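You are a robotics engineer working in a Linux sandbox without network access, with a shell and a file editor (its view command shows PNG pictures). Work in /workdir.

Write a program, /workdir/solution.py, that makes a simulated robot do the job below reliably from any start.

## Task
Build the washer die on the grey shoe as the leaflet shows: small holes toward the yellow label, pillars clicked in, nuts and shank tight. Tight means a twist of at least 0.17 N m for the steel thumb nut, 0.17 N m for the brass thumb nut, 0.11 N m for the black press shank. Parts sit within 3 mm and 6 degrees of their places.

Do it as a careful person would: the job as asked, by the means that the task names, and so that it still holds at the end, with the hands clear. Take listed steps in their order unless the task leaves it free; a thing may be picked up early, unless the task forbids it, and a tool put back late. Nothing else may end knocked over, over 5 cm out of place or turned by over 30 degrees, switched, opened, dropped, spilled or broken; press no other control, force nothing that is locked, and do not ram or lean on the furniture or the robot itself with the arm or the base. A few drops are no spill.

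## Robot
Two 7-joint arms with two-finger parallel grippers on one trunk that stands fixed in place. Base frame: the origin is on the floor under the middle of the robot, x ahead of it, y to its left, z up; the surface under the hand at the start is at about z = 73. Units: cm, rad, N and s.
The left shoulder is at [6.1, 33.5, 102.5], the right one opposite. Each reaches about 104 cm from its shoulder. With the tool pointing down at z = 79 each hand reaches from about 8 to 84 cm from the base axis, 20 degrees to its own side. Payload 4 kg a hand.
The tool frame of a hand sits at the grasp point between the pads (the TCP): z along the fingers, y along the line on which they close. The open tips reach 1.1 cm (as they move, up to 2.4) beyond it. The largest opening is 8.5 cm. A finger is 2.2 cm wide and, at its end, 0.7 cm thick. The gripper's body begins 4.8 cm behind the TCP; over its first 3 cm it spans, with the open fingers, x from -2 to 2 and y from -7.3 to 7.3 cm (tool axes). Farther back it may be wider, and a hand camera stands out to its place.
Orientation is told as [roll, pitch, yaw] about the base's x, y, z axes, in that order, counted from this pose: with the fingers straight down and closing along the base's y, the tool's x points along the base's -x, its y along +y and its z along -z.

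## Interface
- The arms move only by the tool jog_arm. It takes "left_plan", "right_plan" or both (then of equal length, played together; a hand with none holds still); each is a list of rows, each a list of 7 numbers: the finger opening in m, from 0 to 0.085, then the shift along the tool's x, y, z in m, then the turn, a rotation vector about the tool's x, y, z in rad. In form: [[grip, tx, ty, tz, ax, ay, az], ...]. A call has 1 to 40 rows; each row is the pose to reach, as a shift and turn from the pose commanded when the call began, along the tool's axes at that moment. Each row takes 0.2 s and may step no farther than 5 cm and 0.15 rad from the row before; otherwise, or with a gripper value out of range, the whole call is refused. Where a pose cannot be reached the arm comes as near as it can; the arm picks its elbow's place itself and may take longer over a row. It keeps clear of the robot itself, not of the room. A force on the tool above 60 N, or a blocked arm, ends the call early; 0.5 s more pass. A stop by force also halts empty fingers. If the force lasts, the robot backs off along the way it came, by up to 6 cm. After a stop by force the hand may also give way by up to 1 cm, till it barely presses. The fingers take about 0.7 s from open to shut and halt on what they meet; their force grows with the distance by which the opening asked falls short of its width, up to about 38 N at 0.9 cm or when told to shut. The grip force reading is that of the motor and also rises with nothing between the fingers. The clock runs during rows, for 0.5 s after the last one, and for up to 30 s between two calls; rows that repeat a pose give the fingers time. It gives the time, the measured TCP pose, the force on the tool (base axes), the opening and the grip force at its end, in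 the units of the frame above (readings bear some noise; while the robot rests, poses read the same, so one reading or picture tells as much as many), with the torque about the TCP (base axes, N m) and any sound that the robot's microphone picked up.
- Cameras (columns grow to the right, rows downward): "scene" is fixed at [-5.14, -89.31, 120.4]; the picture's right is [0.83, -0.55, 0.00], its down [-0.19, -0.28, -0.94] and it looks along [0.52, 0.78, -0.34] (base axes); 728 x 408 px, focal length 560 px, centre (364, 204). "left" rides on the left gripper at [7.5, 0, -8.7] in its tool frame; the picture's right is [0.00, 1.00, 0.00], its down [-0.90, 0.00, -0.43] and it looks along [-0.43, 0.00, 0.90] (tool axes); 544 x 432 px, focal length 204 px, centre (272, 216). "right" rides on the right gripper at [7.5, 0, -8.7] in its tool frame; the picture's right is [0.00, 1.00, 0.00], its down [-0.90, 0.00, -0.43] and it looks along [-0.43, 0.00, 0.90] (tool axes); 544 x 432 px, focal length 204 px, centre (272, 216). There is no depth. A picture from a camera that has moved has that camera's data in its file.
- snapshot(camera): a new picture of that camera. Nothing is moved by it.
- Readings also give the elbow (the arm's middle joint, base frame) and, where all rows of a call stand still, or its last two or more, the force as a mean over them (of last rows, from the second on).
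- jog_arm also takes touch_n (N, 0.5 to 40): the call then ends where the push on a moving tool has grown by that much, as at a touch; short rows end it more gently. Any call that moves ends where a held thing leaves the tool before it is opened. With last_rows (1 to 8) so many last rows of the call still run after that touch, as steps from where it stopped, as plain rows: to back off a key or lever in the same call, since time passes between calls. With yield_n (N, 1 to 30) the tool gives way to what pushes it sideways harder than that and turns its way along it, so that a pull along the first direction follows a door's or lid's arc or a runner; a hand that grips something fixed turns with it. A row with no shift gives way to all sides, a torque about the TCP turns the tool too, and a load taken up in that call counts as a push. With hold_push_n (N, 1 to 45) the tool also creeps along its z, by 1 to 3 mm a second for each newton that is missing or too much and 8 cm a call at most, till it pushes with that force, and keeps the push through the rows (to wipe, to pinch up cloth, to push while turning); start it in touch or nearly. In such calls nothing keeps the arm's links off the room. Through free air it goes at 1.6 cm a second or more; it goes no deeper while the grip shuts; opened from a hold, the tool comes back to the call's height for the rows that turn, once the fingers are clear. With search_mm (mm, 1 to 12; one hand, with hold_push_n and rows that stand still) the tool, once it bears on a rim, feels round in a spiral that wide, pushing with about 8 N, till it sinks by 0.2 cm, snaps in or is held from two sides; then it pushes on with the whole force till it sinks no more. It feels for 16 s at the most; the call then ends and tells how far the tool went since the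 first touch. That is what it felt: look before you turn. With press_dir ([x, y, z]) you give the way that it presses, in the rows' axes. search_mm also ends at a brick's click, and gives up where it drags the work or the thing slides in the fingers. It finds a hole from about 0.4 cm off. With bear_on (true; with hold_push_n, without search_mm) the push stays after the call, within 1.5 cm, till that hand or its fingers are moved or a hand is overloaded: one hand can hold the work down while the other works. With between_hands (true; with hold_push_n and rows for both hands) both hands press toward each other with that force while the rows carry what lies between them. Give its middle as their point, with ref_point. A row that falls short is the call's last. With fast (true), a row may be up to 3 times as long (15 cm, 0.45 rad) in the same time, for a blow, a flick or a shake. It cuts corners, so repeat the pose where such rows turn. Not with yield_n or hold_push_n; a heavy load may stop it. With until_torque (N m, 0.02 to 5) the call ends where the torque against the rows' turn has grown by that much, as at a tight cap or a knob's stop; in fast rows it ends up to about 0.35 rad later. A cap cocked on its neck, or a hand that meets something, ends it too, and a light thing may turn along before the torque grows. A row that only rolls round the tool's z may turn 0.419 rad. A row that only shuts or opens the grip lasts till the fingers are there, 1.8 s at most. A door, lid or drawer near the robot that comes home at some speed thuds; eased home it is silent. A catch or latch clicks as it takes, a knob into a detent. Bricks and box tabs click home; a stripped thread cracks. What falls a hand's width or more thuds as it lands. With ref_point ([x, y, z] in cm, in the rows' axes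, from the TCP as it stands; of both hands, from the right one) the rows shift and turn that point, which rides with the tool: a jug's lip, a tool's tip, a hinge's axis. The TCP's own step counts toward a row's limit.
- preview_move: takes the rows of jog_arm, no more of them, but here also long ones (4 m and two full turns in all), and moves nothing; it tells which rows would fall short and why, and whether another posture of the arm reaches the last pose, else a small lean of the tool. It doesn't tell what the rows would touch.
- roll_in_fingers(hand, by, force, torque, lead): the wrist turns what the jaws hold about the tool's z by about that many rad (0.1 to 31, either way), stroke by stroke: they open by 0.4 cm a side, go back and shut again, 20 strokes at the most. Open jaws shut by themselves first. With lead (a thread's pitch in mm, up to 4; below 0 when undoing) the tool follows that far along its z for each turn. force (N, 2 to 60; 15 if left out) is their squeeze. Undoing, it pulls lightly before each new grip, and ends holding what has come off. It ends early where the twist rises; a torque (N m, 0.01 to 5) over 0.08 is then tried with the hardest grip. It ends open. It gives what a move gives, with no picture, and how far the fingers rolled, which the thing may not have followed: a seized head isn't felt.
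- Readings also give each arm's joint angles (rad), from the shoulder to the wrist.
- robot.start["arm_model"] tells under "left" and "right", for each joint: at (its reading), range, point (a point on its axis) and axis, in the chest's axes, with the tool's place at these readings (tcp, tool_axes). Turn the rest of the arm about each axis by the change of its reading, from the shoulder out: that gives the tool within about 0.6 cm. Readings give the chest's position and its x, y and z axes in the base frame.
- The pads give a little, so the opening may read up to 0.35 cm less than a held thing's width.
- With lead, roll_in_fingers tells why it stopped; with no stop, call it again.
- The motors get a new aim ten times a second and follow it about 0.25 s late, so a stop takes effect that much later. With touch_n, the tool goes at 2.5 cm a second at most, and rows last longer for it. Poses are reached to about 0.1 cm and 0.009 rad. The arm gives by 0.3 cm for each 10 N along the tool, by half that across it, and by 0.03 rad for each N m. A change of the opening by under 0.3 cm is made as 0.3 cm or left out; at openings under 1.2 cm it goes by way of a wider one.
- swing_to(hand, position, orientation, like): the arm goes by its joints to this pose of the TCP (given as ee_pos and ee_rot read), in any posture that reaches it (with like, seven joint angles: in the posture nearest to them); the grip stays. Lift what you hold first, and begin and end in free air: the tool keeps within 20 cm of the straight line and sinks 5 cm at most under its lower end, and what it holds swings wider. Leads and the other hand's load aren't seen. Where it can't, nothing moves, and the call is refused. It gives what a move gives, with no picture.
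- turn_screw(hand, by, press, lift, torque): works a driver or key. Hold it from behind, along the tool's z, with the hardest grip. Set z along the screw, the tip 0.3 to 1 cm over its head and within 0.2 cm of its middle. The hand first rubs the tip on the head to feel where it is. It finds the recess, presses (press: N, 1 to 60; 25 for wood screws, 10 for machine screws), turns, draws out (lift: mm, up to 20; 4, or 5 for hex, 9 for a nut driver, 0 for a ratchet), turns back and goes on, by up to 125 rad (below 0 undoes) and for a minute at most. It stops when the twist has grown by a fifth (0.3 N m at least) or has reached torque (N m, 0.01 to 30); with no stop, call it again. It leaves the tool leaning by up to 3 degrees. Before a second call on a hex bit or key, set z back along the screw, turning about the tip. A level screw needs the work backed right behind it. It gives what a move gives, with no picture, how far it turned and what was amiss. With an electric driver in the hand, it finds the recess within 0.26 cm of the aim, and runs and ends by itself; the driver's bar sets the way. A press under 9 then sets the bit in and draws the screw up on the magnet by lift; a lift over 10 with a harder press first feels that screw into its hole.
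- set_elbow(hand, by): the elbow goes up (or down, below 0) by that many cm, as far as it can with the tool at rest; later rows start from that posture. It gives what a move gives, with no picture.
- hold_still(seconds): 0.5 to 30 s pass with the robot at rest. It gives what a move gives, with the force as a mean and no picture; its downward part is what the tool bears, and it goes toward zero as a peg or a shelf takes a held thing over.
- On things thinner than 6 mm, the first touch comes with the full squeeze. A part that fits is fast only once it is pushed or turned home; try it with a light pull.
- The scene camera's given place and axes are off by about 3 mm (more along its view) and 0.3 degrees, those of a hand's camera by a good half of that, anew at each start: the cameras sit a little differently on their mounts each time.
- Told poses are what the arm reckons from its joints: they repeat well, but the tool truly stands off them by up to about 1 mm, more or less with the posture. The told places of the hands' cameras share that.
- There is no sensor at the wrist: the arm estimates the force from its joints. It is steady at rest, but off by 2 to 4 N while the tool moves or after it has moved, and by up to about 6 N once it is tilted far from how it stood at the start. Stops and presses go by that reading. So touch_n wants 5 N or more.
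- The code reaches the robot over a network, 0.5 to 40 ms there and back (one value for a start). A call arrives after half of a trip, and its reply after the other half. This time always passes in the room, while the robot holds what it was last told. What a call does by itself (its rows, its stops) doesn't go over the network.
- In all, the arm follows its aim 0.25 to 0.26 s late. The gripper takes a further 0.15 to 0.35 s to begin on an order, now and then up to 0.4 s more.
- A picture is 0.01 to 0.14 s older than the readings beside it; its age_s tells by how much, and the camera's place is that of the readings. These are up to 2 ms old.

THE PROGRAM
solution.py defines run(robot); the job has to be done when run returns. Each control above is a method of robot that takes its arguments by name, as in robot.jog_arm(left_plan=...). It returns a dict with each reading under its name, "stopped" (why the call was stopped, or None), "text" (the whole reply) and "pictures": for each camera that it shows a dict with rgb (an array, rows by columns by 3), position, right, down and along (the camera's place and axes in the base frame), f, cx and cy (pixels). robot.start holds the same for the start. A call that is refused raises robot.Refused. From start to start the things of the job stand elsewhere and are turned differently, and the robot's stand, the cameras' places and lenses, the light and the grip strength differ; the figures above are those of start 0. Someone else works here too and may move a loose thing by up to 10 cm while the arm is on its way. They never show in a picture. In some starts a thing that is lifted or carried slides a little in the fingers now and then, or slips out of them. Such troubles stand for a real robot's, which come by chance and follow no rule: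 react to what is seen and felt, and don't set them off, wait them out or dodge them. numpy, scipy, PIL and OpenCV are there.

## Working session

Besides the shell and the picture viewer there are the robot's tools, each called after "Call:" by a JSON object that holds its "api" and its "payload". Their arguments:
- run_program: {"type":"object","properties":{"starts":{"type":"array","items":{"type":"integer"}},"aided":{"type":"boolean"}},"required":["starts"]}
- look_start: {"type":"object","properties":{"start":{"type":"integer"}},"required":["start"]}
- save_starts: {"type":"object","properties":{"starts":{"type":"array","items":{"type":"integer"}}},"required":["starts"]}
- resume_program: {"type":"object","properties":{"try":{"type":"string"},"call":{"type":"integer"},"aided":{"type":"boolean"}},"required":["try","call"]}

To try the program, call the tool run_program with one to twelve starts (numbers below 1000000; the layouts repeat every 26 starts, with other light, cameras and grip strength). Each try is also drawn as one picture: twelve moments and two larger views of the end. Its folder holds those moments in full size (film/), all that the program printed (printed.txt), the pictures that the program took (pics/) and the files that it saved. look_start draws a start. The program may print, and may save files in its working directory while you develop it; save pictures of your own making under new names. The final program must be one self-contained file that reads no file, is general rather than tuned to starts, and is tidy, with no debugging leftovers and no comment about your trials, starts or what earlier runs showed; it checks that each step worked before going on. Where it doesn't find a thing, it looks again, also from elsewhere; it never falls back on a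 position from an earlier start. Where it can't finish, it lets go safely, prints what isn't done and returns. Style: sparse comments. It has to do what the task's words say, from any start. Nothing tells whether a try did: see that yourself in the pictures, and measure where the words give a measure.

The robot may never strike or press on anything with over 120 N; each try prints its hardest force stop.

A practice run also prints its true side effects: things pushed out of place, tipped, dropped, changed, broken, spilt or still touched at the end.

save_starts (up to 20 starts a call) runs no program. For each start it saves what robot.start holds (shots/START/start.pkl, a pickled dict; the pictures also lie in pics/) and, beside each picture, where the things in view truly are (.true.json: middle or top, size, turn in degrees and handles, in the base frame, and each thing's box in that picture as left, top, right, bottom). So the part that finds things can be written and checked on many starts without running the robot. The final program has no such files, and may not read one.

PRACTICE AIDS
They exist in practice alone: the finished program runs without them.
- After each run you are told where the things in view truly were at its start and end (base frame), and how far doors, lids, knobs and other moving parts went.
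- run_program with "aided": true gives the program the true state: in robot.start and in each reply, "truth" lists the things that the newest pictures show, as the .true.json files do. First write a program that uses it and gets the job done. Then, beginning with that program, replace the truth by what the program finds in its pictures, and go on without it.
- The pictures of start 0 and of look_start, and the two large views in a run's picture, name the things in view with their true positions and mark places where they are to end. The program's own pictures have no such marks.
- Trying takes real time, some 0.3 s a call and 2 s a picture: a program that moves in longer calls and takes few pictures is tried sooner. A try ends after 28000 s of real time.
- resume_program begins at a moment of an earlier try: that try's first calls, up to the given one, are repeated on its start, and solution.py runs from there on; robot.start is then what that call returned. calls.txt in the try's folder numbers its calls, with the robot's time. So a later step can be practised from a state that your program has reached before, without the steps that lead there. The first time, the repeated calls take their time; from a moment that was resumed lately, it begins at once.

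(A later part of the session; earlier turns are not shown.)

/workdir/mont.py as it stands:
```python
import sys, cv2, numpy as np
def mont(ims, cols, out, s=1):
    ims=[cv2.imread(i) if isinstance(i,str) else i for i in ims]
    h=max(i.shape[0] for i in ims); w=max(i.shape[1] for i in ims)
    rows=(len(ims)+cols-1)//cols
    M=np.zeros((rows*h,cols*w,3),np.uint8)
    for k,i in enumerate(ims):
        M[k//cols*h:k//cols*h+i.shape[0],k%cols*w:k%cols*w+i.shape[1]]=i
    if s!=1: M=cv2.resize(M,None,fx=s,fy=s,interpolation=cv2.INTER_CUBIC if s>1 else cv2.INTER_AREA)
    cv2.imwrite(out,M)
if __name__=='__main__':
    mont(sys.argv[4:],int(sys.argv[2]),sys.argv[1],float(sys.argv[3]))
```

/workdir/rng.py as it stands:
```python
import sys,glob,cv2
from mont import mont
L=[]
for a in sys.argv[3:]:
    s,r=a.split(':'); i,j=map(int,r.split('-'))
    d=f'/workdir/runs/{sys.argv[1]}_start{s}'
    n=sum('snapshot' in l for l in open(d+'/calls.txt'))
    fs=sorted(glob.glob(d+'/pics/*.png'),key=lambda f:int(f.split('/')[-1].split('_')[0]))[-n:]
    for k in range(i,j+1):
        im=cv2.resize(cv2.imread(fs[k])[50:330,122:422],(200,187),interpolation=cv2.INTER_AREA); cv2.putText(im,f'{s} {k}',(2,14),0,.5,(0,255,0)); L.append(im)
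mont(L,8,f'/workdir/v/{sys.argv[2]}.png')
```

View /workdir/v/a.png

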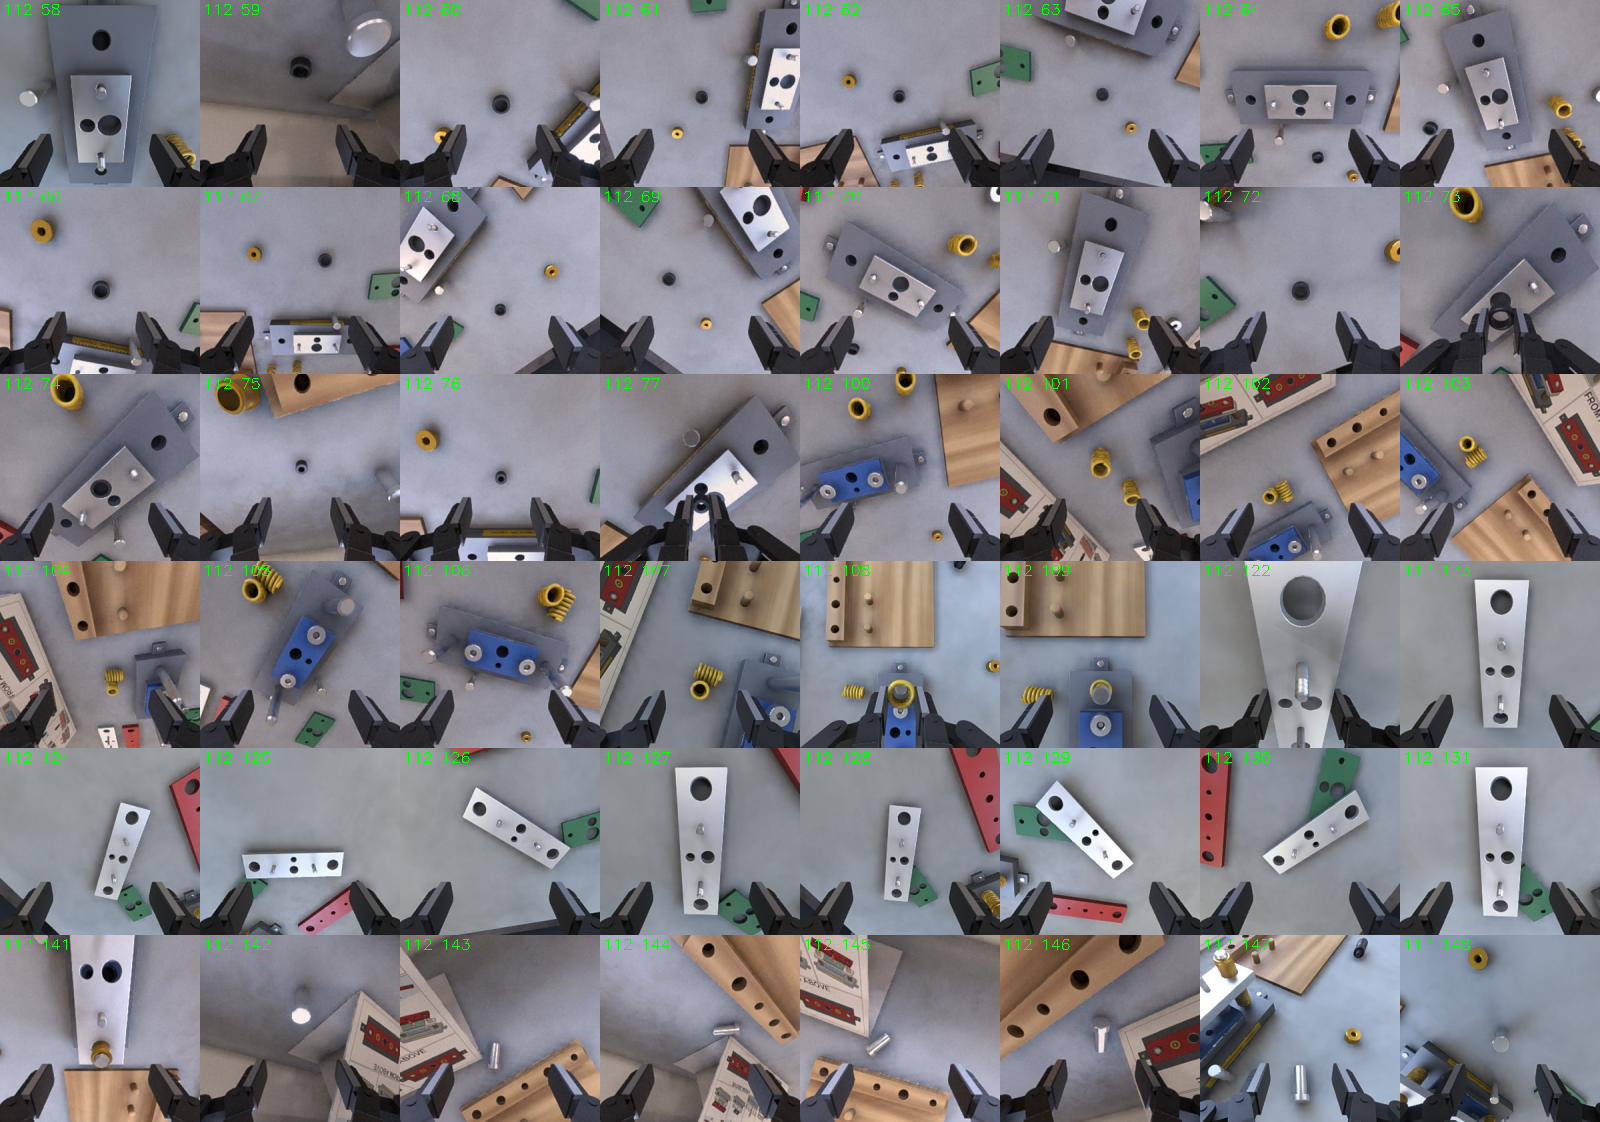

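View /workdir/v/b.png

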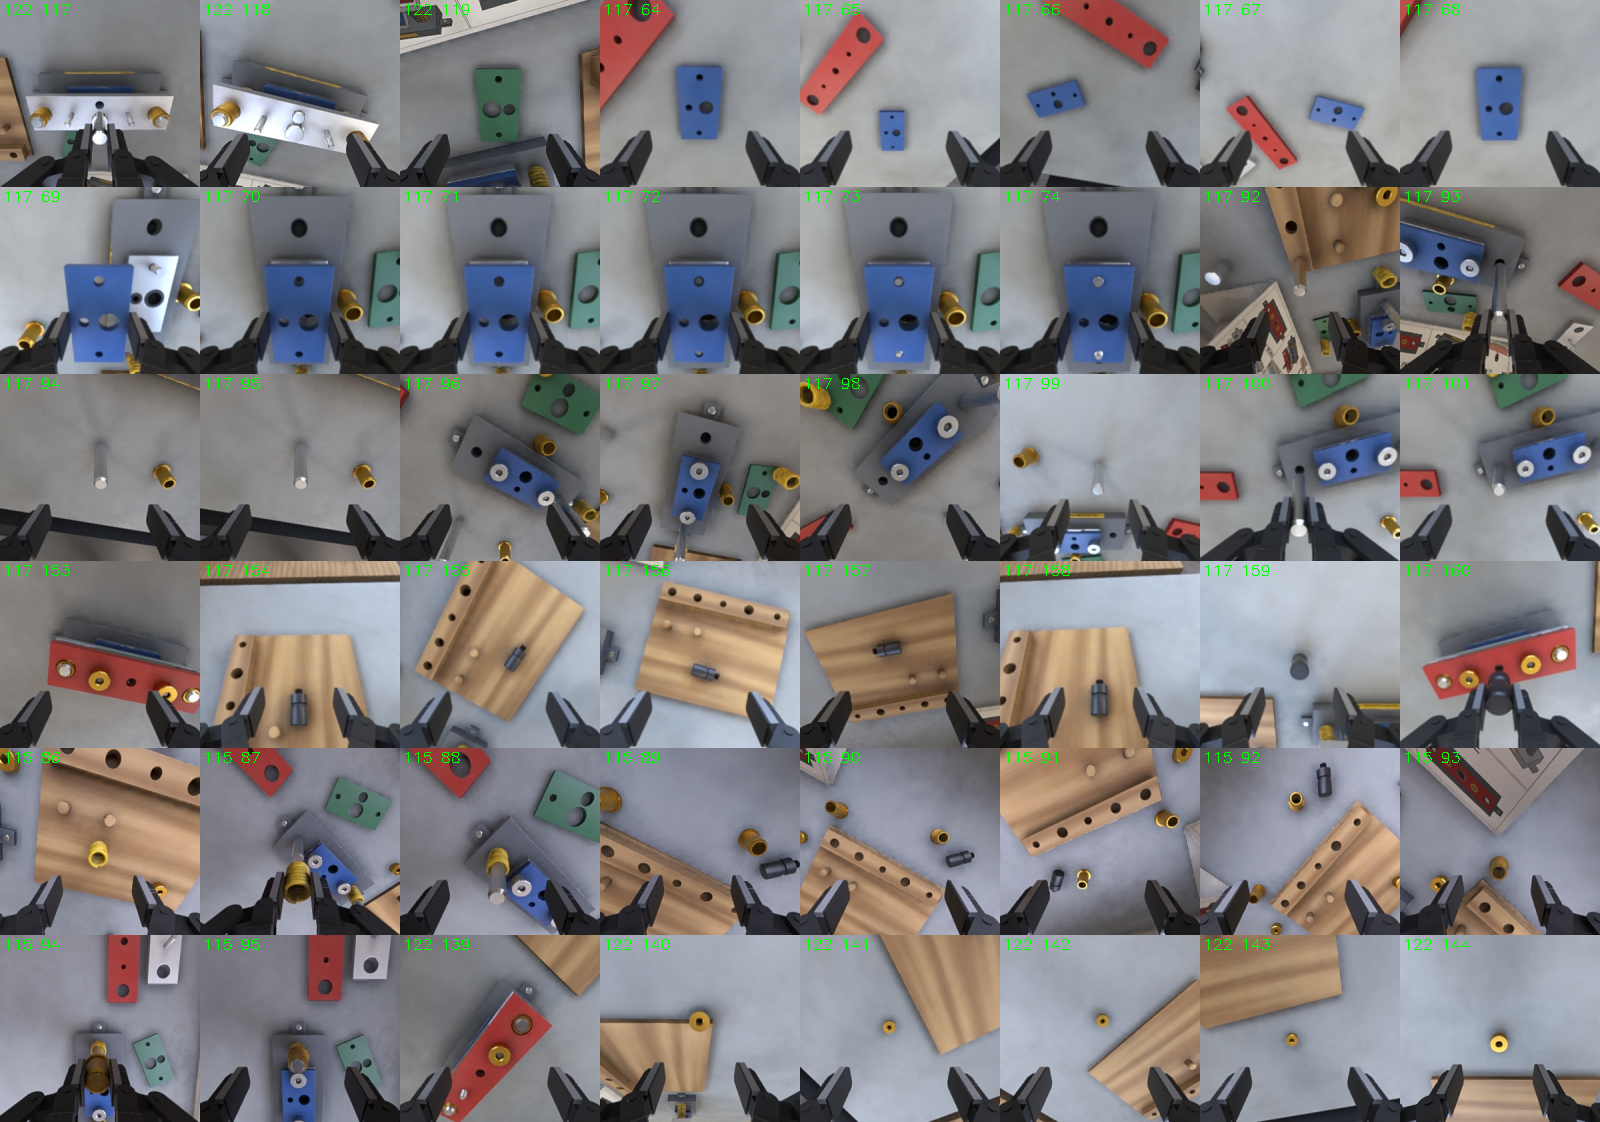

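View /workdir/v/c.png

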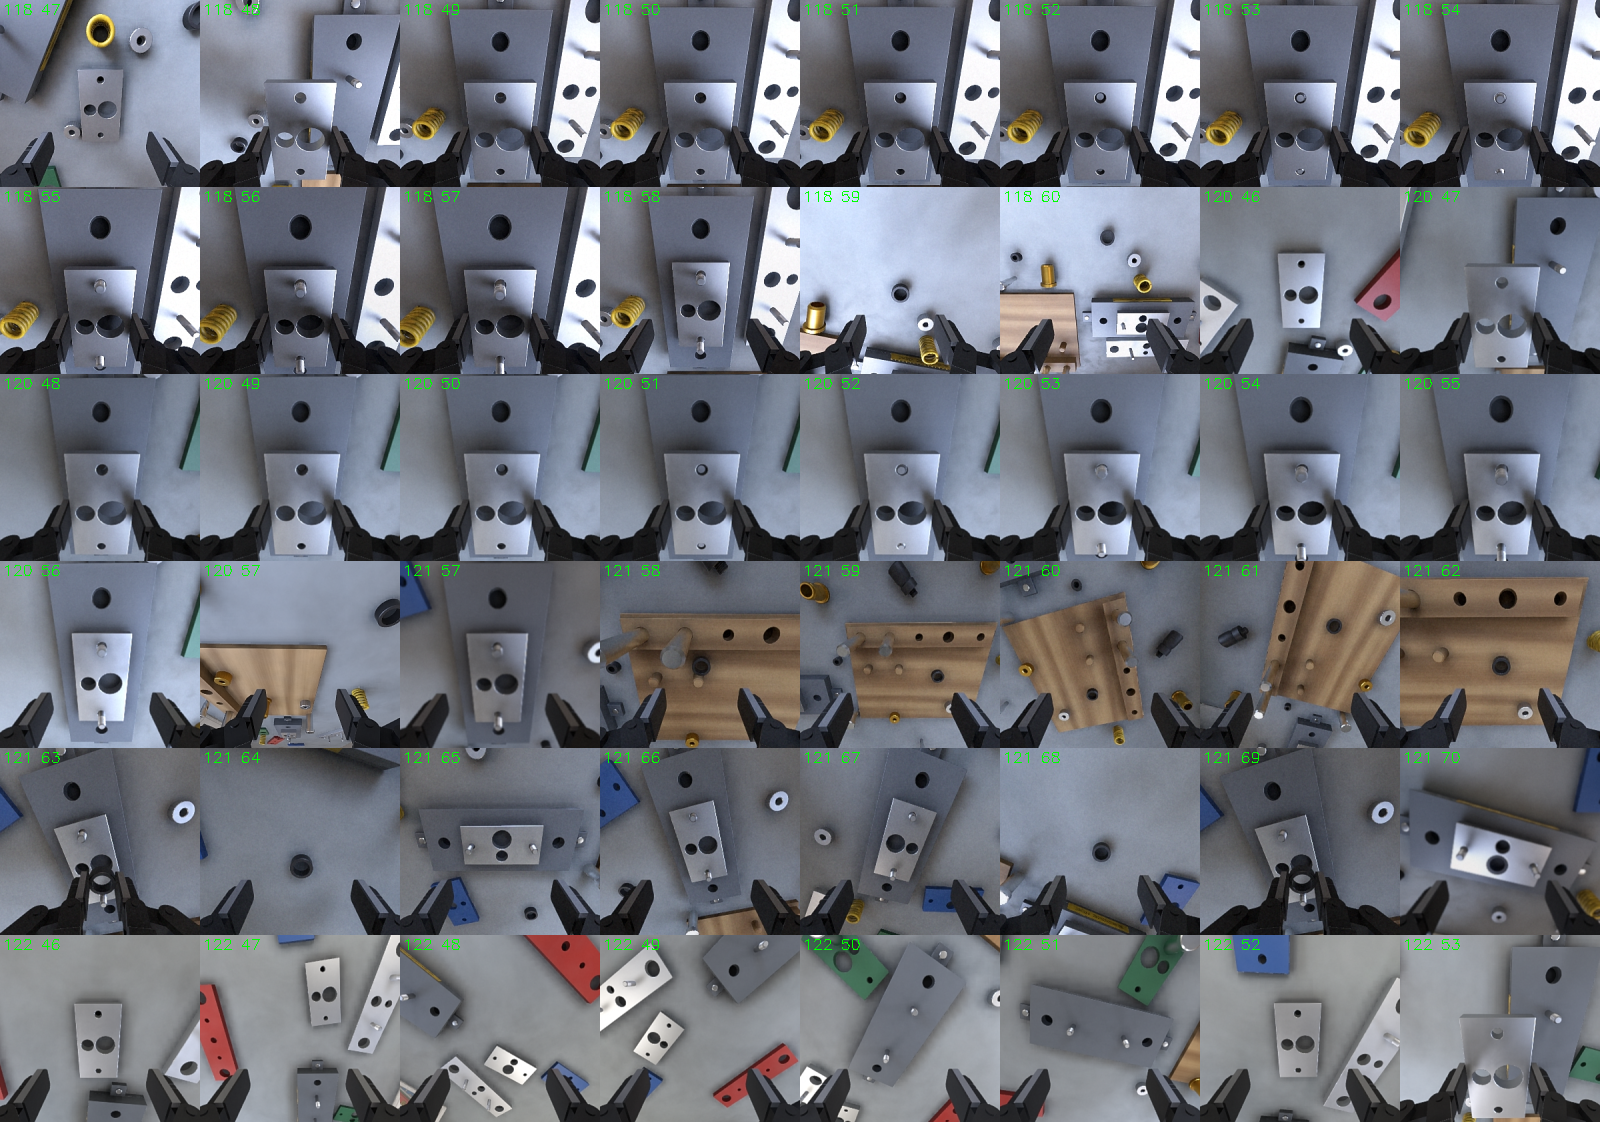

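```bash
cd /workdir; cmp solution.py solution_032.py; df -h /workdir | tail -1
```

```text
/dev/vda        252G  4.9G   77G   7% /
```

Call:
{"api": "run_program", "payload": {"starts": [124,125,126,127,128,129,130,131,132,133,134,135], "aided": false}}

```text
start 124: the program ran to its end; ended at 2198 s after 789 calls; force stops 0; side effects: none; picture: runs/033_start124/film.png
truly, at the start (base frame, cm): steel die plate middle [44.1, 19.1, 73.6], turned 108.0 degrees; small die ring middle [65.0, -13.9, 73.8], turned 180.0 degrees; large die ring middle [44.0, -6.7, 73.6], turned 119.0 degrees; blue stripper plate middle [53.9, 33.5, 73.5], turned 89.0 degrees; long punch plate middle [76.1, 28.4, 75.1], turned -93.0 degrees; green spacer plate middle [73.8, 0.7, 73.4], turned -51.0 degrees; red top plate middle [65.3, 27.2, 73.6], turned -72.0 degrees; small round punch middle [43.4, -14.1, 75.4], turned 3.0 degrees; large round punch middle [67.0, -39.6, 76.3], turned -121.0 degrees; yellow die spring middle [50.6, -1.3, 75.0], turned 152.0 degrees; brass guide bush middle [70.6, -26.8, 75.9], turned 180.0 degrees; yellow die spring middle [52.7, 11.1, 75.0], turned -151.0 degrees; brass guide bush middle [55.7, -11.0, 75.0], turned 60.0 degrees; steel thumb nut middle [69.7, 11.7, 73.7], turned 139.0 degrees; brass thumb nut middle [42.7, -27.5, 73.7], turned 56.0 degrees; guide pillar middle [74.5, -17.9, 78.9], turned -89.0 degrees
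truly, at the end (base frame, cm): long punch plate middle [62.2, 4.1, 81.9], turned -91.0 degrees; red top plate middle [62.1, 4.1, 82.4], turned -90.0 degrees; brass guide bush middle [62.2, -4.0, 81.2], turned -46.0 degrees; brass guide bush middle [62.2, 12.0, 81.2], turned -120.0 degrees; brass thumb nut middle [62.1, 0.1, 83.7], turned -41.0 degrees; guide pillar middle [62.2, -4.0, 78.6], turned -29.0 degrees; brass thumb nut middle [62.2, 8.1, 83.7], turned -49.0 degrees; guide pillar middle [62.2, 12.0, 78.6], turned -134.0 degrees; black press shank middle [62.1, 4.1, 84.6], turned 104.0 degrees; orange washer pack middle [52.0, -73.5, 74.8], turned 0.0 degrees
The die is built.

start 125: the program ran to its end; ended at 2619 s after 982 calls; force stops 0; side effects: none; picture: runs/033_start125/film.png
truly, at the start (base frame, cm): steel die plate middle [42.8, 17.9, 73.6], turned -166.0 degrees; small die ring middle [46.3, -27.4, 73.6], turned -85.0 degrees; large die ring middle [55.7, -8.9, 74.5], turned 116.0 degrees; blue stripper plate middle [67.4, 51.7, 73.5], turned 31.0 degrees; long punch plate middle [74.4, 33.9, 75.1], turned -94.0 degrees; green spacer plate middle [76.6, 10.9, 73.4], turned -86.0 degrees; red top plate middle [60.1, 30.2, 73.6], turned -126.0 degrees; small round punch middle [48.7, -35.2, 75.4], turned 117.0 degrees; large round punch middle [77.9, 6.8, 76.2], turned -85.0 degrees; yellow die spring middle [52.6, 6.4, 75.0], turned 36.0 degrees; brass guide bush middle [67.3, -40.1, 75.0], turned 149.0 degrees; yellow die spring middle [41.2, -14.1, 75.0], turned -87.0 degrees; brass guide bush middle [41.4, 7.0, 75.0], turned -58.0 degrees; steel thumb nut middle [59.0, -22.6, 74.6], turned -59.0 degrees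; brass thumb nut middle [70.7, -8.7, 74.6], turned 109.0 degrees; guide pillar middle [75.0, -10.0, 78.9], turned -90.0 degrees
truly, at the end (base frame, cm): steel die plate middle [62.2, 9.0, 75.8], turned -90.0 degrees; blue stripper plate middle [62.2, 9.0, 76.9], turned -90.0 degrees; long punch plate middle [62.3, 9.0, 81.9], turned -90.0 degrees; green spacer plate middle [62.3, 8.9, 81.4], turned -90.0 degrees; red top plate middle [62.3, 9.0, 82.4], turned 90.0 degrees; brass guide bush middle [62.2, 17.0, 81.2], turned 74.0 degrees; yellow die spring middle [62.2, 1.0, 77.2], turned 17.0 degrees; brass guide bush middle [62.2, 1.0, 81.2], turned -74.0 degrees; brass thumb nut middle [62.3, 13.0, 83.7], turned -31.0 degrees; guide pillar middle [62.2, 17.0, 78.6], turned -75.0 degrees; brass thumb nut middle [62.3, 5.0, 83.7], turned -167.0 degrees; guide pillar middle [62.2, 1.0, 78.6], turned -150.0 degrees; black press shank middle [62.3, 9.0, 84.6], turned 157.0 degrees; orange washer pack middle [52.0, -68.5, 74.8], turned 0.0 degrees; green anchor pack middle [46.0, -76.5, 74.8], turned 3.0 degrees
The die is built.

start 126: the program ran to its end; ended at 1780 s after 674 calls; force stops 0; side effects: wd spring1 on the floor; picture: runs/033_start126/film.png
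truly, at the start (base frame, cm): steel die plate middle [34.0, 18.8, 73.6], turned -65.0 degrees; small die ring middle [54.9, -43.9, 73.6], turned 3.0 degrees; large die ring middle [44.2, -40.4, 73.6], turned 150.0 degrees; blue stripper plate middle [59.5, 55.5, 73.5], turned -20.0 degrees; long punch plate middle [38.7, 37.6, 75.1], turned 130.0 degrees; green spacer plate middle [45.2, 16.9, 73.4], turned -103.0 degrees; red top plate middle [63.5, 33.5, 73.6], turned -73.0 degrees; small round punch middle [76.9, -18.4, 75.4], turned -101.0 degrees; large round punch middle [84.8, -28.2, 75.4], turned 58.0 degrees; yellow die spring middle [76.1, -35.1, 75.0], turned 46.0 degrees; brass guide bush middle [62.2, -41.3, 75.0], turned 140.0 degrees; yellow die spring middle [65.0, -25.9, 75.9], turned -49.0 degrees; brass guide bush middle [48.6, -3.7, 74.3], turned 39.0 degrees; steel thumb nut middle [46.5, 19.2, 74.5], turned 49.0 degrees; brass thumb nut middle [46.1, -20.9, 73.7], turned 17.0 degrees; guide pillar middle [70.0, -10.0, 78.9], turned -90.0 degrees
truly, at the end (base frame, cm): steel die plate middle [57.2, 9.0, 75.8], turned -90.0 degrees; blue stripper plate middle [57.2, 9.0, 76.9], turned -90.0 degrees; long punch plate middle [38.7, 37.6, 75.1], turned 130.0 degrees; green spacer plate middle [45.2, 16.9, 73.4], turned -103.0 degrees; red top plate middle [63.5, 33.5, 73.6], turned -73.0 degrees; small round punch middle [76.9, -18.4, 75.4], turned -101.0 degrees; large round punch middle [84.8, -28.2, 75.4], turned 58.0 degrees; yellow die spring middle [57.2, 1.1, 77.2], turned -28.0 degrees; brass guide bush middle [62.2, -41.3, 75.0], turned 140.0 degrees; brass guide bush middle [48.6, -3.7, 74.3], turned 39.0 degrees; steel thumb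 nut middle [57.2, 5.0, 78.1], turned -16.0 degrees; brass thumb nut middle [46.1, -20.9, 73.7], turned 17.0 degrees; guide pillar middle [57.2, 17.0, 78.6], turned -150.0 degrees; steel thumb nut middle [57.2, 13.0, 78.1], turned -129.0 degrees; brass thumb nut middle [58.5, -22.6, 74.6], turned 33.0 degrees; guide pillar middle [57.2, 1.0, 78.6], turned 30.0 degrees
Stopped: the die spring was not found
Not done: die spring, guide bush, guide bush, punch plate, large punch, small punch, spacer plate, top plate, brass thumb nut, brass thumb nut, press shank

start 127: the program ran to its end; ended at 2575 s after 1028 calls; force stops 0; side effects: none; picture: runs/033_start127/film.png
truly, at the start (base frame, cm): steel die plate middle [57.8, 39.8, 73.6], turned -68.0 degrees; small die ring middle [50.4, -0.6, 73.6], turned -41.0 degrees; large die ring middle [60.3, 1.9, 74.1], turned -159.0 degrees; blue stripper plate middle [43.6, 42.1, 73.5], turned -15.0 degrees; long punch plate middle [74.9, 41.0, 75.1], turned -97.0 degrees; green spacer plate middle [48.5, 7.7, 73.4], turned 84.0 degrees; red top plate middle [66.6, 40.2, 73.6], turned -90.0 degrees; small round punch middle [72.2, 6.4, 75.4], turned -118.0 degrees; large round punch middle [67.8, -15.6, 76.3], turned -179.0 degrees; yellow die spring middle [45.2, -26.1, 75.0], turned -96.0 degrees; brass guide bush middle [74.6, 17.8, 75.0], turned -78.0 degrees; yellow die spring middle [62.2, -32.4, 75.0], turned 48.0 degrees; brass guide bush middle [44.2, -15.9, 75.0], turned 77.0 degrees; steel thumb nut middle [73.0, 2.1, 73.7], turned -95.0 degrees; brass thumb nut middle [82.0, -16.6, 73.7], turned -20.0 degrees; guide pillar middle [75.0, -5.0, 78.9], turned -90.0 degrees
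truly, at the end (base frame, cm): steel die plate middle [62.2, 14.1, 75.8], turned -90.0 degrees; blue stripper plate middle [62.2, 14.0, 76.9], turned -90.0 degrees; long punch plate middle [62.2, 14.0, 81.9], turned -90.0 degrees; green spacer plate middle [62.2, 14.0, 81.4], turned -90.0 degrees; red top plate middle [62.2, 14.0, 82.4], turned -90.0 degrees; small round punch middle [60.8, 14.0, 79.3], turned 122.0 degrees; yellow die spring middle [62.2, 22.0, 77.2], turned 55.0 degrees; brass guide bush middle [62.2, 22.0, 81.2], turned -167.0 degrees; yellow die spring middle [62.2, 6.0, 77.2], turned -11.0 degrees; steel thumb nut middle [62.2, 18.0, 78.1], turned -85.0 degrees; brass thumb nut middle [62.2, 10.0, 83.7], turned 57.0 degrees; guide pillar middle [62.2, 22.0, 78.6], turned -152.0 degrees; steel thumb nut middle [62.2, 10.0, 78.1], turned 44.0 degrees; brass thumb nut middle [71.9, -8.4, 75.1], turned 165.0 degrees; black press shank middle [61.0, -9.5, 75.2], turned -10.0 degrees; orange washer pack middle [52.0, -63.5, 74.8], turned 0.0 degrees
Stopped: the brass thumb nut was not found
Not done: brass thumb nut, press shank

start 128: the program ran to its end; ended at 2434 s after 906 calls; force stops 0; side effects: none; picture: runs/033_start128/film.png
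truly, at the start (base frame, cm): steel die plate middle [49.4, 16.4, 73.6], turned -97.0 degrees; small die ring middle [61.9, -31.1, 73.6], turned 88.0 degrees; large die ring middle [81.0, -23.5, 73.6], turned -86.0 degrees; blue stripper plate middle [52.4, 35.0, 73.5], turned 130.0 degrees; long punch plate middle [74.4, 36.4, 75.1], turned -91.0 degrees; green spacer plate middle [77.0, 19.0, 73.4], turned -91.0 degrees; red top plate middle [66.6, 44.1, 73.6], turned 90.0 degrees; small round punch middle [43.4, -10.7, 75.4], turned -12.0 degrees; large round punch middle [59.2, 0.5, 74.1], turned -177.0 degrees; yellow die spring middle [86.7, -13.3, 75.0], turned -141.0 degrees; brass guide bush middle [42.3, 0.7, 75.0], turned 89.0 degrees; yellow die spring middle [74.6, 5.6, 75.0], turned 21.0 degrees; brass guide bush middle [71.1, -33.3, 75.0], turned -1.0 degrees; steel thumb nut middle [70.6, 16.8, 73.7], turned -121.0 degrees; brass thumb nut middle [83.8, -8.1, 73.7], turned -2.0 degrees; guide pillar middle [75.0, -5.0, 78.9], turned -90.0 degrees
truly, at the end (base frame, cm): steel die plate middle [62.2, 14.0, 75.8], turned -90.0 degrees; blue stripper plate middle [62.2, 14.0, 76.9], turned -90.0 degrees; long punch plate middle [62.2, 13.9, 81.9], turned -91.0 degrees; green spacer plate middle [62.2, 13.9, 81.4], turned -90.0 degrees; red top plate middle [62.2, 14.0, 82.4], turned -91.0 degrees; small round punch middle [60.8, 14.0, 79.3], turned -120.0 degrees; yellow die spring middle [62.2, 22.0, 77.2], turned -112.0 degrees; brass guide bush middle [62.2, 6.0, 81.2], turned 44.0 degrees; yellow die spring middle [62.2, 6.0, 77.2], turned 20.0 degrees; brass guide bush middle [62.2, 22.0, 81.2], turned -16.0 degrees; steel thumb nut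 middle [62.2, 10.0, 78.1], turned -47.0 degrees; brass thumb nut middle [62.3, 17.9, 83.7], turned -134.0 degrees; guide pillar middle [62.2, 22.0, 78.6], turned -150.0 degrees; steel thumb nut middle [62.2, 18.0, 78.1], turned 13.0 degrees; brass thumb nut middle [62.2, 9.9, 83.7], turned 162.0 degrees; guide pillar middle [62.2, 6.0, 78.6], turned -30.0 degrees
The die is built.

start 129: the program ran to its end; ended at 2625 s after 955 calls; force stops 0; side effects: none; picture: runs/033_start129/film.png
truly, at the start (base frame, cm): steel die plate middle [52.6, 19.5, 73.6], turned -158.0 degrees; small die ring middle [72.2, -29.3, 74.5], turned 85.0 degrees; large die ring middle [48.7, -45.9, 73.6], turned 60.0 degrees; blue stripper plate middle [47.7, 35.3, 73.5], turned 43.0 degrees; long punch plate middle [76.1, 21.2, 75.1], turned -90.0 degrees; green spacer plate middle [47.8, -12.7, 73.4], turned 46.0 degrees; red top plate middle [67.0, 32.8, 73.6], turned 81.0 degrees; small round punch middle [48.2, 4.0, 75.4], turned -148.0 degrees; large round punch middle [59.0, -34.0, 76.3], turned -47.0 degrees; yellow die spring middle [74.4, -11.8, 74.3], turned 177.0 degrees; brass guide bush middle [57.3, -17.5, 75.9], turned -109.0 degrees; yellow die spring middle [57.7, -28.4, 75.9], turned -101.0 degrees; brass guide bush middle [41.3, -29.1, 75.0], turned -170.0 degrees; steel thumb nut middle [46.3, -22.8, 73.7], turned 26.0 degrees; brass thumb nut middle [70.2, -42.2, 74.2], turned -86.0 degrees; guide pillar middle [76.0, -17.5, 78.9], turned -91.0 degrees
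truly, at the end (base frame, cm): steel die plate middle [62.2, -1.0, 75.8], turned -90.0 degrees; blue stripper plate middle [62.2, -1.0, 76.9], turned -90.0 degrees; long punch plate middle [62.3, -1.0, 81.9], turned -90.0 degrees; green spacer plate middle [62.3, -1.0, 81.4], turned -90.0 degrees; red top plate middle [62.2, -1.0, 82.4], turned 90.0 degrees; brass guide bush middle [62.2, -9.0, 81.2], turned -78.0 degrees; yellow die spring middle [62.1, -9.0, 77.2], turned -176.0 degrees; brass guide bush middle [62.2, 7.0, 81.2], turned -45.0 degrees; brass thumb nut middle [62.3, -5.0, 83.7], turned -132.0 degrees; guide pillar middle [62.2, 7.0, 78.6], turned 14.0 degrees; brass thumb nut middle [62.3, 3.0, 83.7], turned 61.0 degrees; guide pillar middle [62.2, -9.0, 78.6], turned 89.0 degrees; black press shank middle [62.2, -1.0, 84.6], turned -107.0 degrees; medium anchor nut middle [62.5, 67.4, 74.5], turned -90.0 degrees; orange washer pack middle [52.0, -78.5, 74.8], turned 0.0 degrees
The die is built.

start 130: the program ran to its end; ended at 2486 s after 893 calls; force stops 0; side effects: none; picture: runs/033_start130/film.png
truly, at the start (base frame, cm): steel die plate middle [31.6, 13.8, 73.6], turned 159.0 degrees; small die ring middle [70.1, -50.4, 73.6], turned 115.0 degrees; large die ring middle [65.6, -41.0, 74.5], turned 171.0 degrees; blue stripper plate middle [56.4, 26.7, 73.5], turned 85.0 degrees; long punch plate middle [68.7, 28.4, 75.1], turned -93.0 degrees; green spacer plate middle [43.4, -14.4, 73.4], turned 126.0 degrees; red top plate middle [45.4, 30.7, 73.6], turned -88.0 degrees; small round punch middle [59.1, -48.3, 75.4], turned -27.0 degrees; large round punch middle [38.2, -24.4, 75.4], turned 0.0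 degrees; yellow die spring middle [42.5, -1.2, 75.0], turned 169.0 degrees; brass guide bush middle [43.5, -39.9, 75.0], turned 110.0 degrees; yellow die spring middle [66.8, -13.2, 75.0], turned 2.0 degrees; brass guide bush middle [31.1, -24.5, 75.0], turned 78.0 degrees; steel thumb nut middle [51.9, -19.2, 74.6], turned 58.0 degrees; brass thumb nut middle [70.7, -5.0, 73.7], turned 90.0 degrees; guide pillar middle [70.0, -20.0, 78.9], turned -90.0 degrees
truly, at the end (base frame, cm): steel die plate middle [57.2, -1.0, 75.8], turned -90.0 degrees; blue stripper plate middle [57.2, -0.9, 76.9], turned -90.0 degrees; long punch plate middle [57.2, -0.9, 81.9], turned -90.0 degrees; green spacer plate middle [57.2, -0.9, 81.4], turned -90.0 degrees; red top plate middle [57.2, -1.0, 82.4], turned 90.0 degrees; small round punch middle [55.8, -0.9, 79.3], turned 102.0 degrees; large round punch middle [58.1, -0.9, 79.3], turned -139.0 degrees; yellow die spring middle [57.2, -8.9, 77.2], turned 123.0 degrees; brass guide bush middle [57.2, 7.0, 81.2], turned 165.0 degrees; yellow die spring middle [57.2, 7.0, 77.2], turned 4.0 degrees; brass guide bush middle [57.2, -9.0, 81.2], turned 77.0 degrees; steel thumb nut middle [57.2, 3.0, 78.1], turned -48.0 degrees; brass thumb nut middle [57.2, -4.9, 83.7], turned -139.0 degrees; guide pillar middle [57.2, -9.0, 78.6], turned 180.0 degrees; steel thumb nut middle [57.2, -5.0, 78.1], turned 13.0 degrees; brass thumb nut middle [57.2, 3.1, 83.7], turned -146.0 degrees
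The die is built.

start 131: the program ran to its end; ended at 3978 s after 1501 calls; force stops 0; side effects: none; picture: runs/033_start131/film.png
truly, at the start (base frame, cm): steel die plate middle [69.6, 17.2, 73.6], turned -9.0 degrees; small die ring middle [48.8, 13.0, 73.6], turned 20.0 degrees; large die ring middle [56.8, -24.5, 74.5], turned -91.0 degrees; blue stripper plate middle [44.3, 39.9, 73.5], turned -70.0 degrees; long punch plate middle [70.6, 38.4, 75.1], turned -92.0 degrees; green spacer plate middle [35.9, 12.1, 73.4], turned 11.0 degrees; red top plate middle [58.7, 36.8, 73.6], turned -70.0 degrees; small round punch middle [77.7, -31.8, 75.4], turned 118.0 degrees; large round punch middle [46.5, -11.1, 75.4], turned 72.0 degrees; yellow die spring middle [60.8, -36.8, 74.3], turned -177.0 degrees; brass guide bush middle [67.0, 3.6, 75.0], turned -7.0 degrees; yellow die spring middle [55.6, -7.1, 75.9], turned 23.0 degrees; brass guide bush middle [51.9, -19.3, 75.9], turned -43.0 degrees; steel thumb nut middle [71.4, -1.6, 73.7], turned -146.0 degrees; brass thumb nut middle [41.7, -30.6, 73.7], turned -68.0 degrees; guide pillar middle [70.0, -10.0, 78.9], turned -90.0 degrees
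truly, at the end (base frame, cm): steel die plate middle [57.2, 9.0, 75.8], turned -90.0 degrees; blue stripper plate middle [57.2, 9.0, 76.9], turned -90.0 degrees; long punch plate middle [57.2, 9.1, 81.9], turned -90.0 degrees; green spacer plate middle [57.2, 9.1, 81.4], turned -90.0 degrees; red top plate middle [57.2, 9.1, 82.4], turned 90.0 degrees; small round punch middle [55.8, 9.1, 79.3], turned 57.0 degrees; yellow die spring middle [57.2, 17.0, 77.2], turned -128.0 degrees; brass guide bush middle [57.2, 1.0, 81.2], turned -82.0 degrees; yellow die spring middle [57.2, 1.0, 77.2], turned 19.0 degrees; brass guide bush middle [57.2, 17.0, 81.2], turned 3.0 degrees; brass thumb nut middle [57.2, 13.1, 83.7], turned -89.0 degrees; guide pillar middle [57.2, 17.0, 78.6], turned -150.0 degrees; steel thumb nut middle [57.2, 5.0, 78.1], turned 78.0 degrees; brass thumb nut middle [57.2, 5.1, 83.7], turned -8.0 degrees; guide pillar middle [57.2, 1.0, 78.6], turned 43.0 degrees; black press shank middle [57.2, 9.1, 84.6], turned -144.0 degrees
The die is built.

start 132: the program ran to its end; ended at 2185 s after 750 calls; force stops 0; side effects: none; picture: runs/033_start132/film.png
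truly, at the start (base frame, cm): steel die plate middle [50.5, 42.9, 73.6], turned 3.0 degrees; small die ring middle [59.1, -23.6, 74.5], turned 101.0 degrees; large die ring middle [51.1, -14.5, 74.5], turned -164.0 degrees; blue stripper plate middle [42.5, 31.2, 73.5], turned 147.0 degrees; long punch plate middle [71.2, 42.5, 75.1], turned -87.0 degrees; green spacer plate middle [69.1, 15.9, 73.4], turned 68.0 degrees; red top plate middle [63.5, 39.7, 73.6], turned -90.0 degrees; small round punch middle [68.4, 24.4, 75.4], turned 154.0 degrees; large round punch middle [58.6, -36.6, 75.4], turned 157.0 degrees; yellow die spring middle [54.7, 2.0, 75.0], turned -45.0 degrees; brass guide bush middle [34.8, -17.3, 75.0], turned -171.0 degrees; yellow die spring middle [69.2, 5.7, 75.0], turned 8.0 degrees; brass guide bush middle [53.2, -27.5, 75.9], turned -78.0 degrees; steel thumb nut middle [63.3, -19.7, 74.6], turned 155.0 degrees; brass thumb nut middle [31.3, -3.8, 73.7], turned 146.0 degrees; guide pillar middle [70.2, -6.9, 78.9], turned -90.0 degrees
truly, at the end (base frame, cm): steel die plate middle [57.2, 14.0, 75.8], turned -90.0 degrees; blue stripper plate middle [57.2, 14.1, 76.9], turned -90.0 degrees; long punch plate middle [57.2, 14.1, 81.9], turned -91.0 degrees; green spacer plate middle [57.1, 14.0, 81.4], turned -91.0 degrees; red top plate middle [57.2, 14.0, 82.4], turned -91.0 degrees; yellow die spring middle [57.3, 6.0, 77.2], turned -90.0 degrees; brass guide bush middle [57.2, 6.0, 81.2], turned 115.0 degrees; brass guide bush middle [57.2, 22.0, 81.2], turned 162.0 degrees; brass thumb nut middle [57.2, 10.1, 83.7], turned 175.0 degrees; guide pillar middle [57.2, 22.0, 78.6], turned 135.0 degrees; steel thumb nut middle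 [57.2, 10.0, 78.1], turned 64.0 degrees; brass thumb nut middle [57.2, 18.1, 83.7], turned -56.0 degrees; guide pillar middle [57.2, 6.0, 78.6], turned 30.0 degrees; black press shank middle [57.2, 14.0, 84.6], turned -67.0 degrees; orange washer pack middle [47.0, -63.5, 74.8], turned 0.0 degrees; green anchor pack middle [41.0, -71.5, 74.8], turned 3.0 degrees
The die is built.

start 133: the program ran to its end; ended at 2422 s after 877 calls; force stops 0; side effects: none; picture: runs/033_start133/film.png
truly, at the start (base frame, cm): steel die plate middle [39.4, -4.0, 73.6], turned 169.0 degrees; small die ring middle [36.3, -42.4, 73.6], turned -13.0 degrees; large die ring middle [76.5, -47.0, 73.6], turned -144.0 degrees; blue stripper plate middle [46.8, 26.9, 73.5], turned -1.0 degrees; long punch plate middle [69.7, 22.9, 75.1], turned -93.0 degrees; green spacer plate middle [67.6, -6.4, 73.4], turned 109.0 degrees; red top plate middle [60.0, 16.9, 73.6], turned 94.0 degrees; small round punch middle [52.0, -41.2, 76.3], turned -120.0 degrees; large round punch middle [63.8, -29.4, 76.3], turned -87.0 degrees; yellow die spring middle [75.1, -10.6, 75.0], turned 111.0 degrees; brass guide bush middle [44.2, -9.7, 75.0], turned 58.0 degrees; yellow die spring middle [68.5, -54.8, 75.0], turned 36.0 degrees; brass guide bush middle [37.2, -16.7, 75.0], turned -172.0 degrees; steel thumb nut middle [44.7, -22.4, 73.7], turned -26.0 degrees; brass thumb nut middle [84.6, -38.6, 73.7], turned 49.0 degrees; guide pillar middle [70.0, -25.0, 78.9], turned -90.0 degrees
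truly, at the end (base frame, cm): steel die plate middle [57.3, -6.0, 75.8], turned -90.0 degrees; blue stripper plate middle [57.2, -6.0, 76.9], turned -90.0 degrees; long punch plate middle [57.2, -5.9, 81.9], turned -90.0 degrees; green spacer plate middle [57.3, -5.9, 81.4], turned -90.0 degrees; red top plate middle [57.2, -5.9, 82.4], turned -90.0 degrees; large round punch middle [58.2, -6.0, 79.3], turned 63.0 degrees; yellow die spring middle [57.3, -13.9, 77.2], turned 156.0 degrees; brass guide bush middle [57.2, -14.0, 81.2], turned -59.0 degrees; yellow die spring middle [57.2, 2.1, 77.2], turned -143.0 degrees; brass guide bush middle [57.2, 2.0, 81.2], turned 68.0 degrees; brass thumb nut middle [57.2, -9.9, 83.7], turned -41.0 degrees; guide pillar middle [57.2, 2.0, 78.6], turned -59.0 degrees; brass thumb nut middle [57.3, -1.9, 83.7], turned -108.0 degrees; guide pillar middle [57.2, -14.0, 78.6], turned -105.0 degrees; black press shank middle [57.2, -5.9, 84.6], turned -119.0 degrees; medium anchor nut middle [57.5, 62.4, 74.5], turned -90.0 degrees
The die is built.

start 134: the program ran to its end; ended at 2408 s after 888 calls; force stops 0; side effects: none; picture: runs/033_start134/film.png
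truly, at the start (base frame, cm): steel die plate middle [39.9, 10.3, 73.6], turned -54.0 degrees; small die ring middle [86.4, -39.3, 73.6], turned 96.0 degrees; large die ring middle [78.9, -17.0, 73.6], turned 122.0 degrees; blue stripper plate middle [46.9, 30.2, 73.5], turned -145.0 degrees; long punch plate middle [75.0, 20.6, 75.1], turned -92.0 degrees; green spacer plate middle [51.9, 2.8, 73.4], turned -126.0 degrees; red top plate middle [63.8, 23.3, 73.6], turned -98.0 degrees; small round punch middle [37.3, -29.7, 75.4], turned -38.0 degrees; large round punch middle [43.2, -49.7, 75.4], turned -92.0 degrees; yellow die spring middle [52.7, -22.7, 75.0], turned 85.0 degrees; brass guide bush middle [54.5, -15.8, 75.0], turned -167.0 degrees; yellow die spring middle [73.3, -6.0, 75.0], turned 14.0 degrees; brass guide bush middle [44.4, -36.4, 75.0], turned 165.0 degrees; steel thumb nut middle [83.9, -52.4, 73.7], turned 29.0 degrees; brass thumb nut middle [48.0, -7.4, 73.7], turned -52.0 degrees; guide pillar middle [75.0, -25.0, 78.9], turned -90.0 degrees
truly, at the end (base frame, cm): steel die plate middle [62.3, -6.0, 75.8], turned -90.0 degrees; blue stripper plate middle [62.2, -6.0, 76.9], turned -90.0 degrees; long punch plate middle [62.2, -6.0, 81.9], turned -91.0 degrees; green spacer plate middle [62.2, -6.0, 81.4], turned -90.0 degrees; red top plate middle [62.2, -6.0, 82.4], turned -90.0 degrees; small round punch middle [60.8, -6.0, 79.3], turned 169.0 degrees; yellow die spring middle [62.3, -14.0, 77.2], turned -36.0 degrees; brass guide bush middle [62.2, -14.0, 81.2], turned 87.0 degrees; yellow die spring middle [62.2, 2.0, 77.2], turned 67.0 degrees; steel thumb nut middle [62.2, -2.0, 78.1], turned 132.0 degrees; brass thumb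 nut middle [62.3, -2.0, 83.7], turned -63.0 degrees; guide pillar middle [62.2, 2.0, 78.6], turned -60.0 degrees; steel thumb nut middle [62.2, -10.0, 78.1], turned -12.0 degrees; brass thumb nut middle [62.2, -10.0, 83.7], turned -100.0 degrees; guide pillar middle [62.2, -14.0, 78.6], turned -45.0 degrees; black press shank middle [62.2, -6.0, 84.6], turned -46.0 degrees
The die is built.

start 135: the program ran to its end; ended at 2202 s after 804 calls; force stops 0; side effects: none; picture: runs/033_start135/film.png
truly, at the start (base frame, cm): steel die plate middle [43.6, 32.1, 73.6], turned 100.0 degrees; small die ring middle [62.7, -14.1, 74.5], turned -68.0 degrees; large die ring middle [37.0, -7.9, 73.6], turned 126.0 degrees; blue stripper plate middle [39.5, 51.6, 73.5], turned -5.0 degrees; long punch plate middle [69.2, 32.5, 75.1], turned 99.0 degrees; green spacer plate middle [41.9, 13.8, 73.4], turned 166.0 degrees; red top plate middle [58.4, 42.9, 73.6], turned 75.0 degrees; small round punch middle [53.3, -11.7, 76.3], turned 160.0 degrees; large round punch middle [50.9, -29.0, 76.3], turned -12.0 degrees; yellow die spring middle [43.9, -23.4, 75.0], turned -173.0 degrees; brass guide bush middle [68.9, 4.5, 75.0], turned -74.0 degrees; yellow die spring middle [46.4, -18.0, 74.2], turned 97.0 degrees; brass guide bush middle [80.5, -18.8, 75.0], turned -54.0 degrees; steel thumb nut middle [43.0, -2.9, 73.7], turned 3.0 degrees; brass thumb nut middle [41.5, 2.5, 73.7], turned -63.0 degrees; guide pillar middle [70.0, -10.0, 78.9], turned -90.0 degrees
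truly, at the end (base frame, cm): steel die plate middle [57.2, 9.0, 75.8], turned -90.0 degrees; blue stripper plate middle [57.2, 9.0, 76.9], turned -90.0 degrees; long punch plate middle [57.2, 8.9, 81.9], turned -91.0 degrees; green spacer plate middle [57.2, 8.9, 81.4], turned -90.0 degrees; red top plate middle [57.2, 8.9, 82.4], turned 89.0 degrees; brass guide bush middle [57.2, 1.0, 81.2], turned -135.0 degrees; yellow die spring middle [57.2, 17.0, 77.2], turned 165.0 degrees; brass guide bush middle [57.2, 17.0, 81.2], turned 7.0 degrees; brass thumb nut middle [57.2, 4.9, 83.7], turned -45.0 degrees; guide pillar middle [57.2, 17.0, 78.6], turned -150.0 degrees; brass thumb nut middle [57.2, 12.9, 83.7], turned 34.0 degrees; guide pillar middle [57.2, 1.0, 78.6], turned 45.0 degrees; black press shank middle [57.2, 8.9, 84.6], turned -161.0 degrees; orange washer pack middle [47.0, -68.5, 74.8], turned 0.0 degrees; green anchor pack middle [41.0, -76.5, 74.8], turned 3.0 degrees; yellow nut pack middle [53.5, -76.5, 74.8], turned -3.0 degrees
The die is built.
```

```bash
cd /workdir; cat > cs.py <<'E'
import sys
d=f'/workdir/runs/{sys.argv[1]}'
calls=[l.split() for l in open(d+'/calls.txt')]
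k=0;o=''
for c in calls:
    x={'snapshot':'S','swing_to':'w','jog_arm':'j','roll_in_fingers':'R'}[c[3]]
    if x=='S':
        if k==int(sys.argv[2]): o=''
        x=f' [{k}#{c[0]}]'; k+=1
        if k>int(sys.argv[3])+1: break
    o+=x
print(o)
E
python3 cs.py 033_start126 78 112; python3 cs.py 033_start127 135 185;  python3 rng.py 033 a 126:80-111
```

```text
 [78#314]jjjjjRjRjRjjj [79#328]wwjww [80#334]jjjjjwwj [81#343]jjjjjjjjwwjwwjjjjjjjj [82#365]wwjww [83#371]jjjjjwwj [84#380]jjjjjjjjjwwjwwjjjjjjjj [85#403]wwjww [86#409]jjjjjjw [87#417]ww [88#420]w [89#422]w [90#424]w [91#426]w [92#428]w [93#430]w [94#432]wwwww [95#438]w [96#440]w [97#442]w [98#444]w [99#446]w [100#448]w [101#450]w [102#452]w [103#454]ww [104#457]wwww [105#462]w [106#464]www [107#468]w [108#470]w [109#472]w [110#474]w [111#476]w [112#478]w
 [135#703]ww [136#706]w [137#708]w [138#710]w [139#712]w [140#714]wwjww [141#720]w [142#722]w [143#724]w [144#726]w [145#728]w [146#730]wwwww [147#736]w [148#738]w [149#740]w [150#742]w [151#744]w [152#746]w [153#748]w [154#750]w [155#752]ww [156#755]wwww [157#760]w [158#762]www [159#766]w [160#768]w [161#770]w [162#772]w [163#774]w [164#776]w [165#778]w [166#780]w [167#782]ww [168#785]wwww [169#790]w [170#792]wwww [171#797]w [172#799]w [173#801]w [174#803]ww [175#806]wwww [176#811]w [177#813]w [178#815]w [179#817]w [180#819]w [181#821]wwww [182#826]w [183#828]wwww [184#833]w [185#835]w
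```

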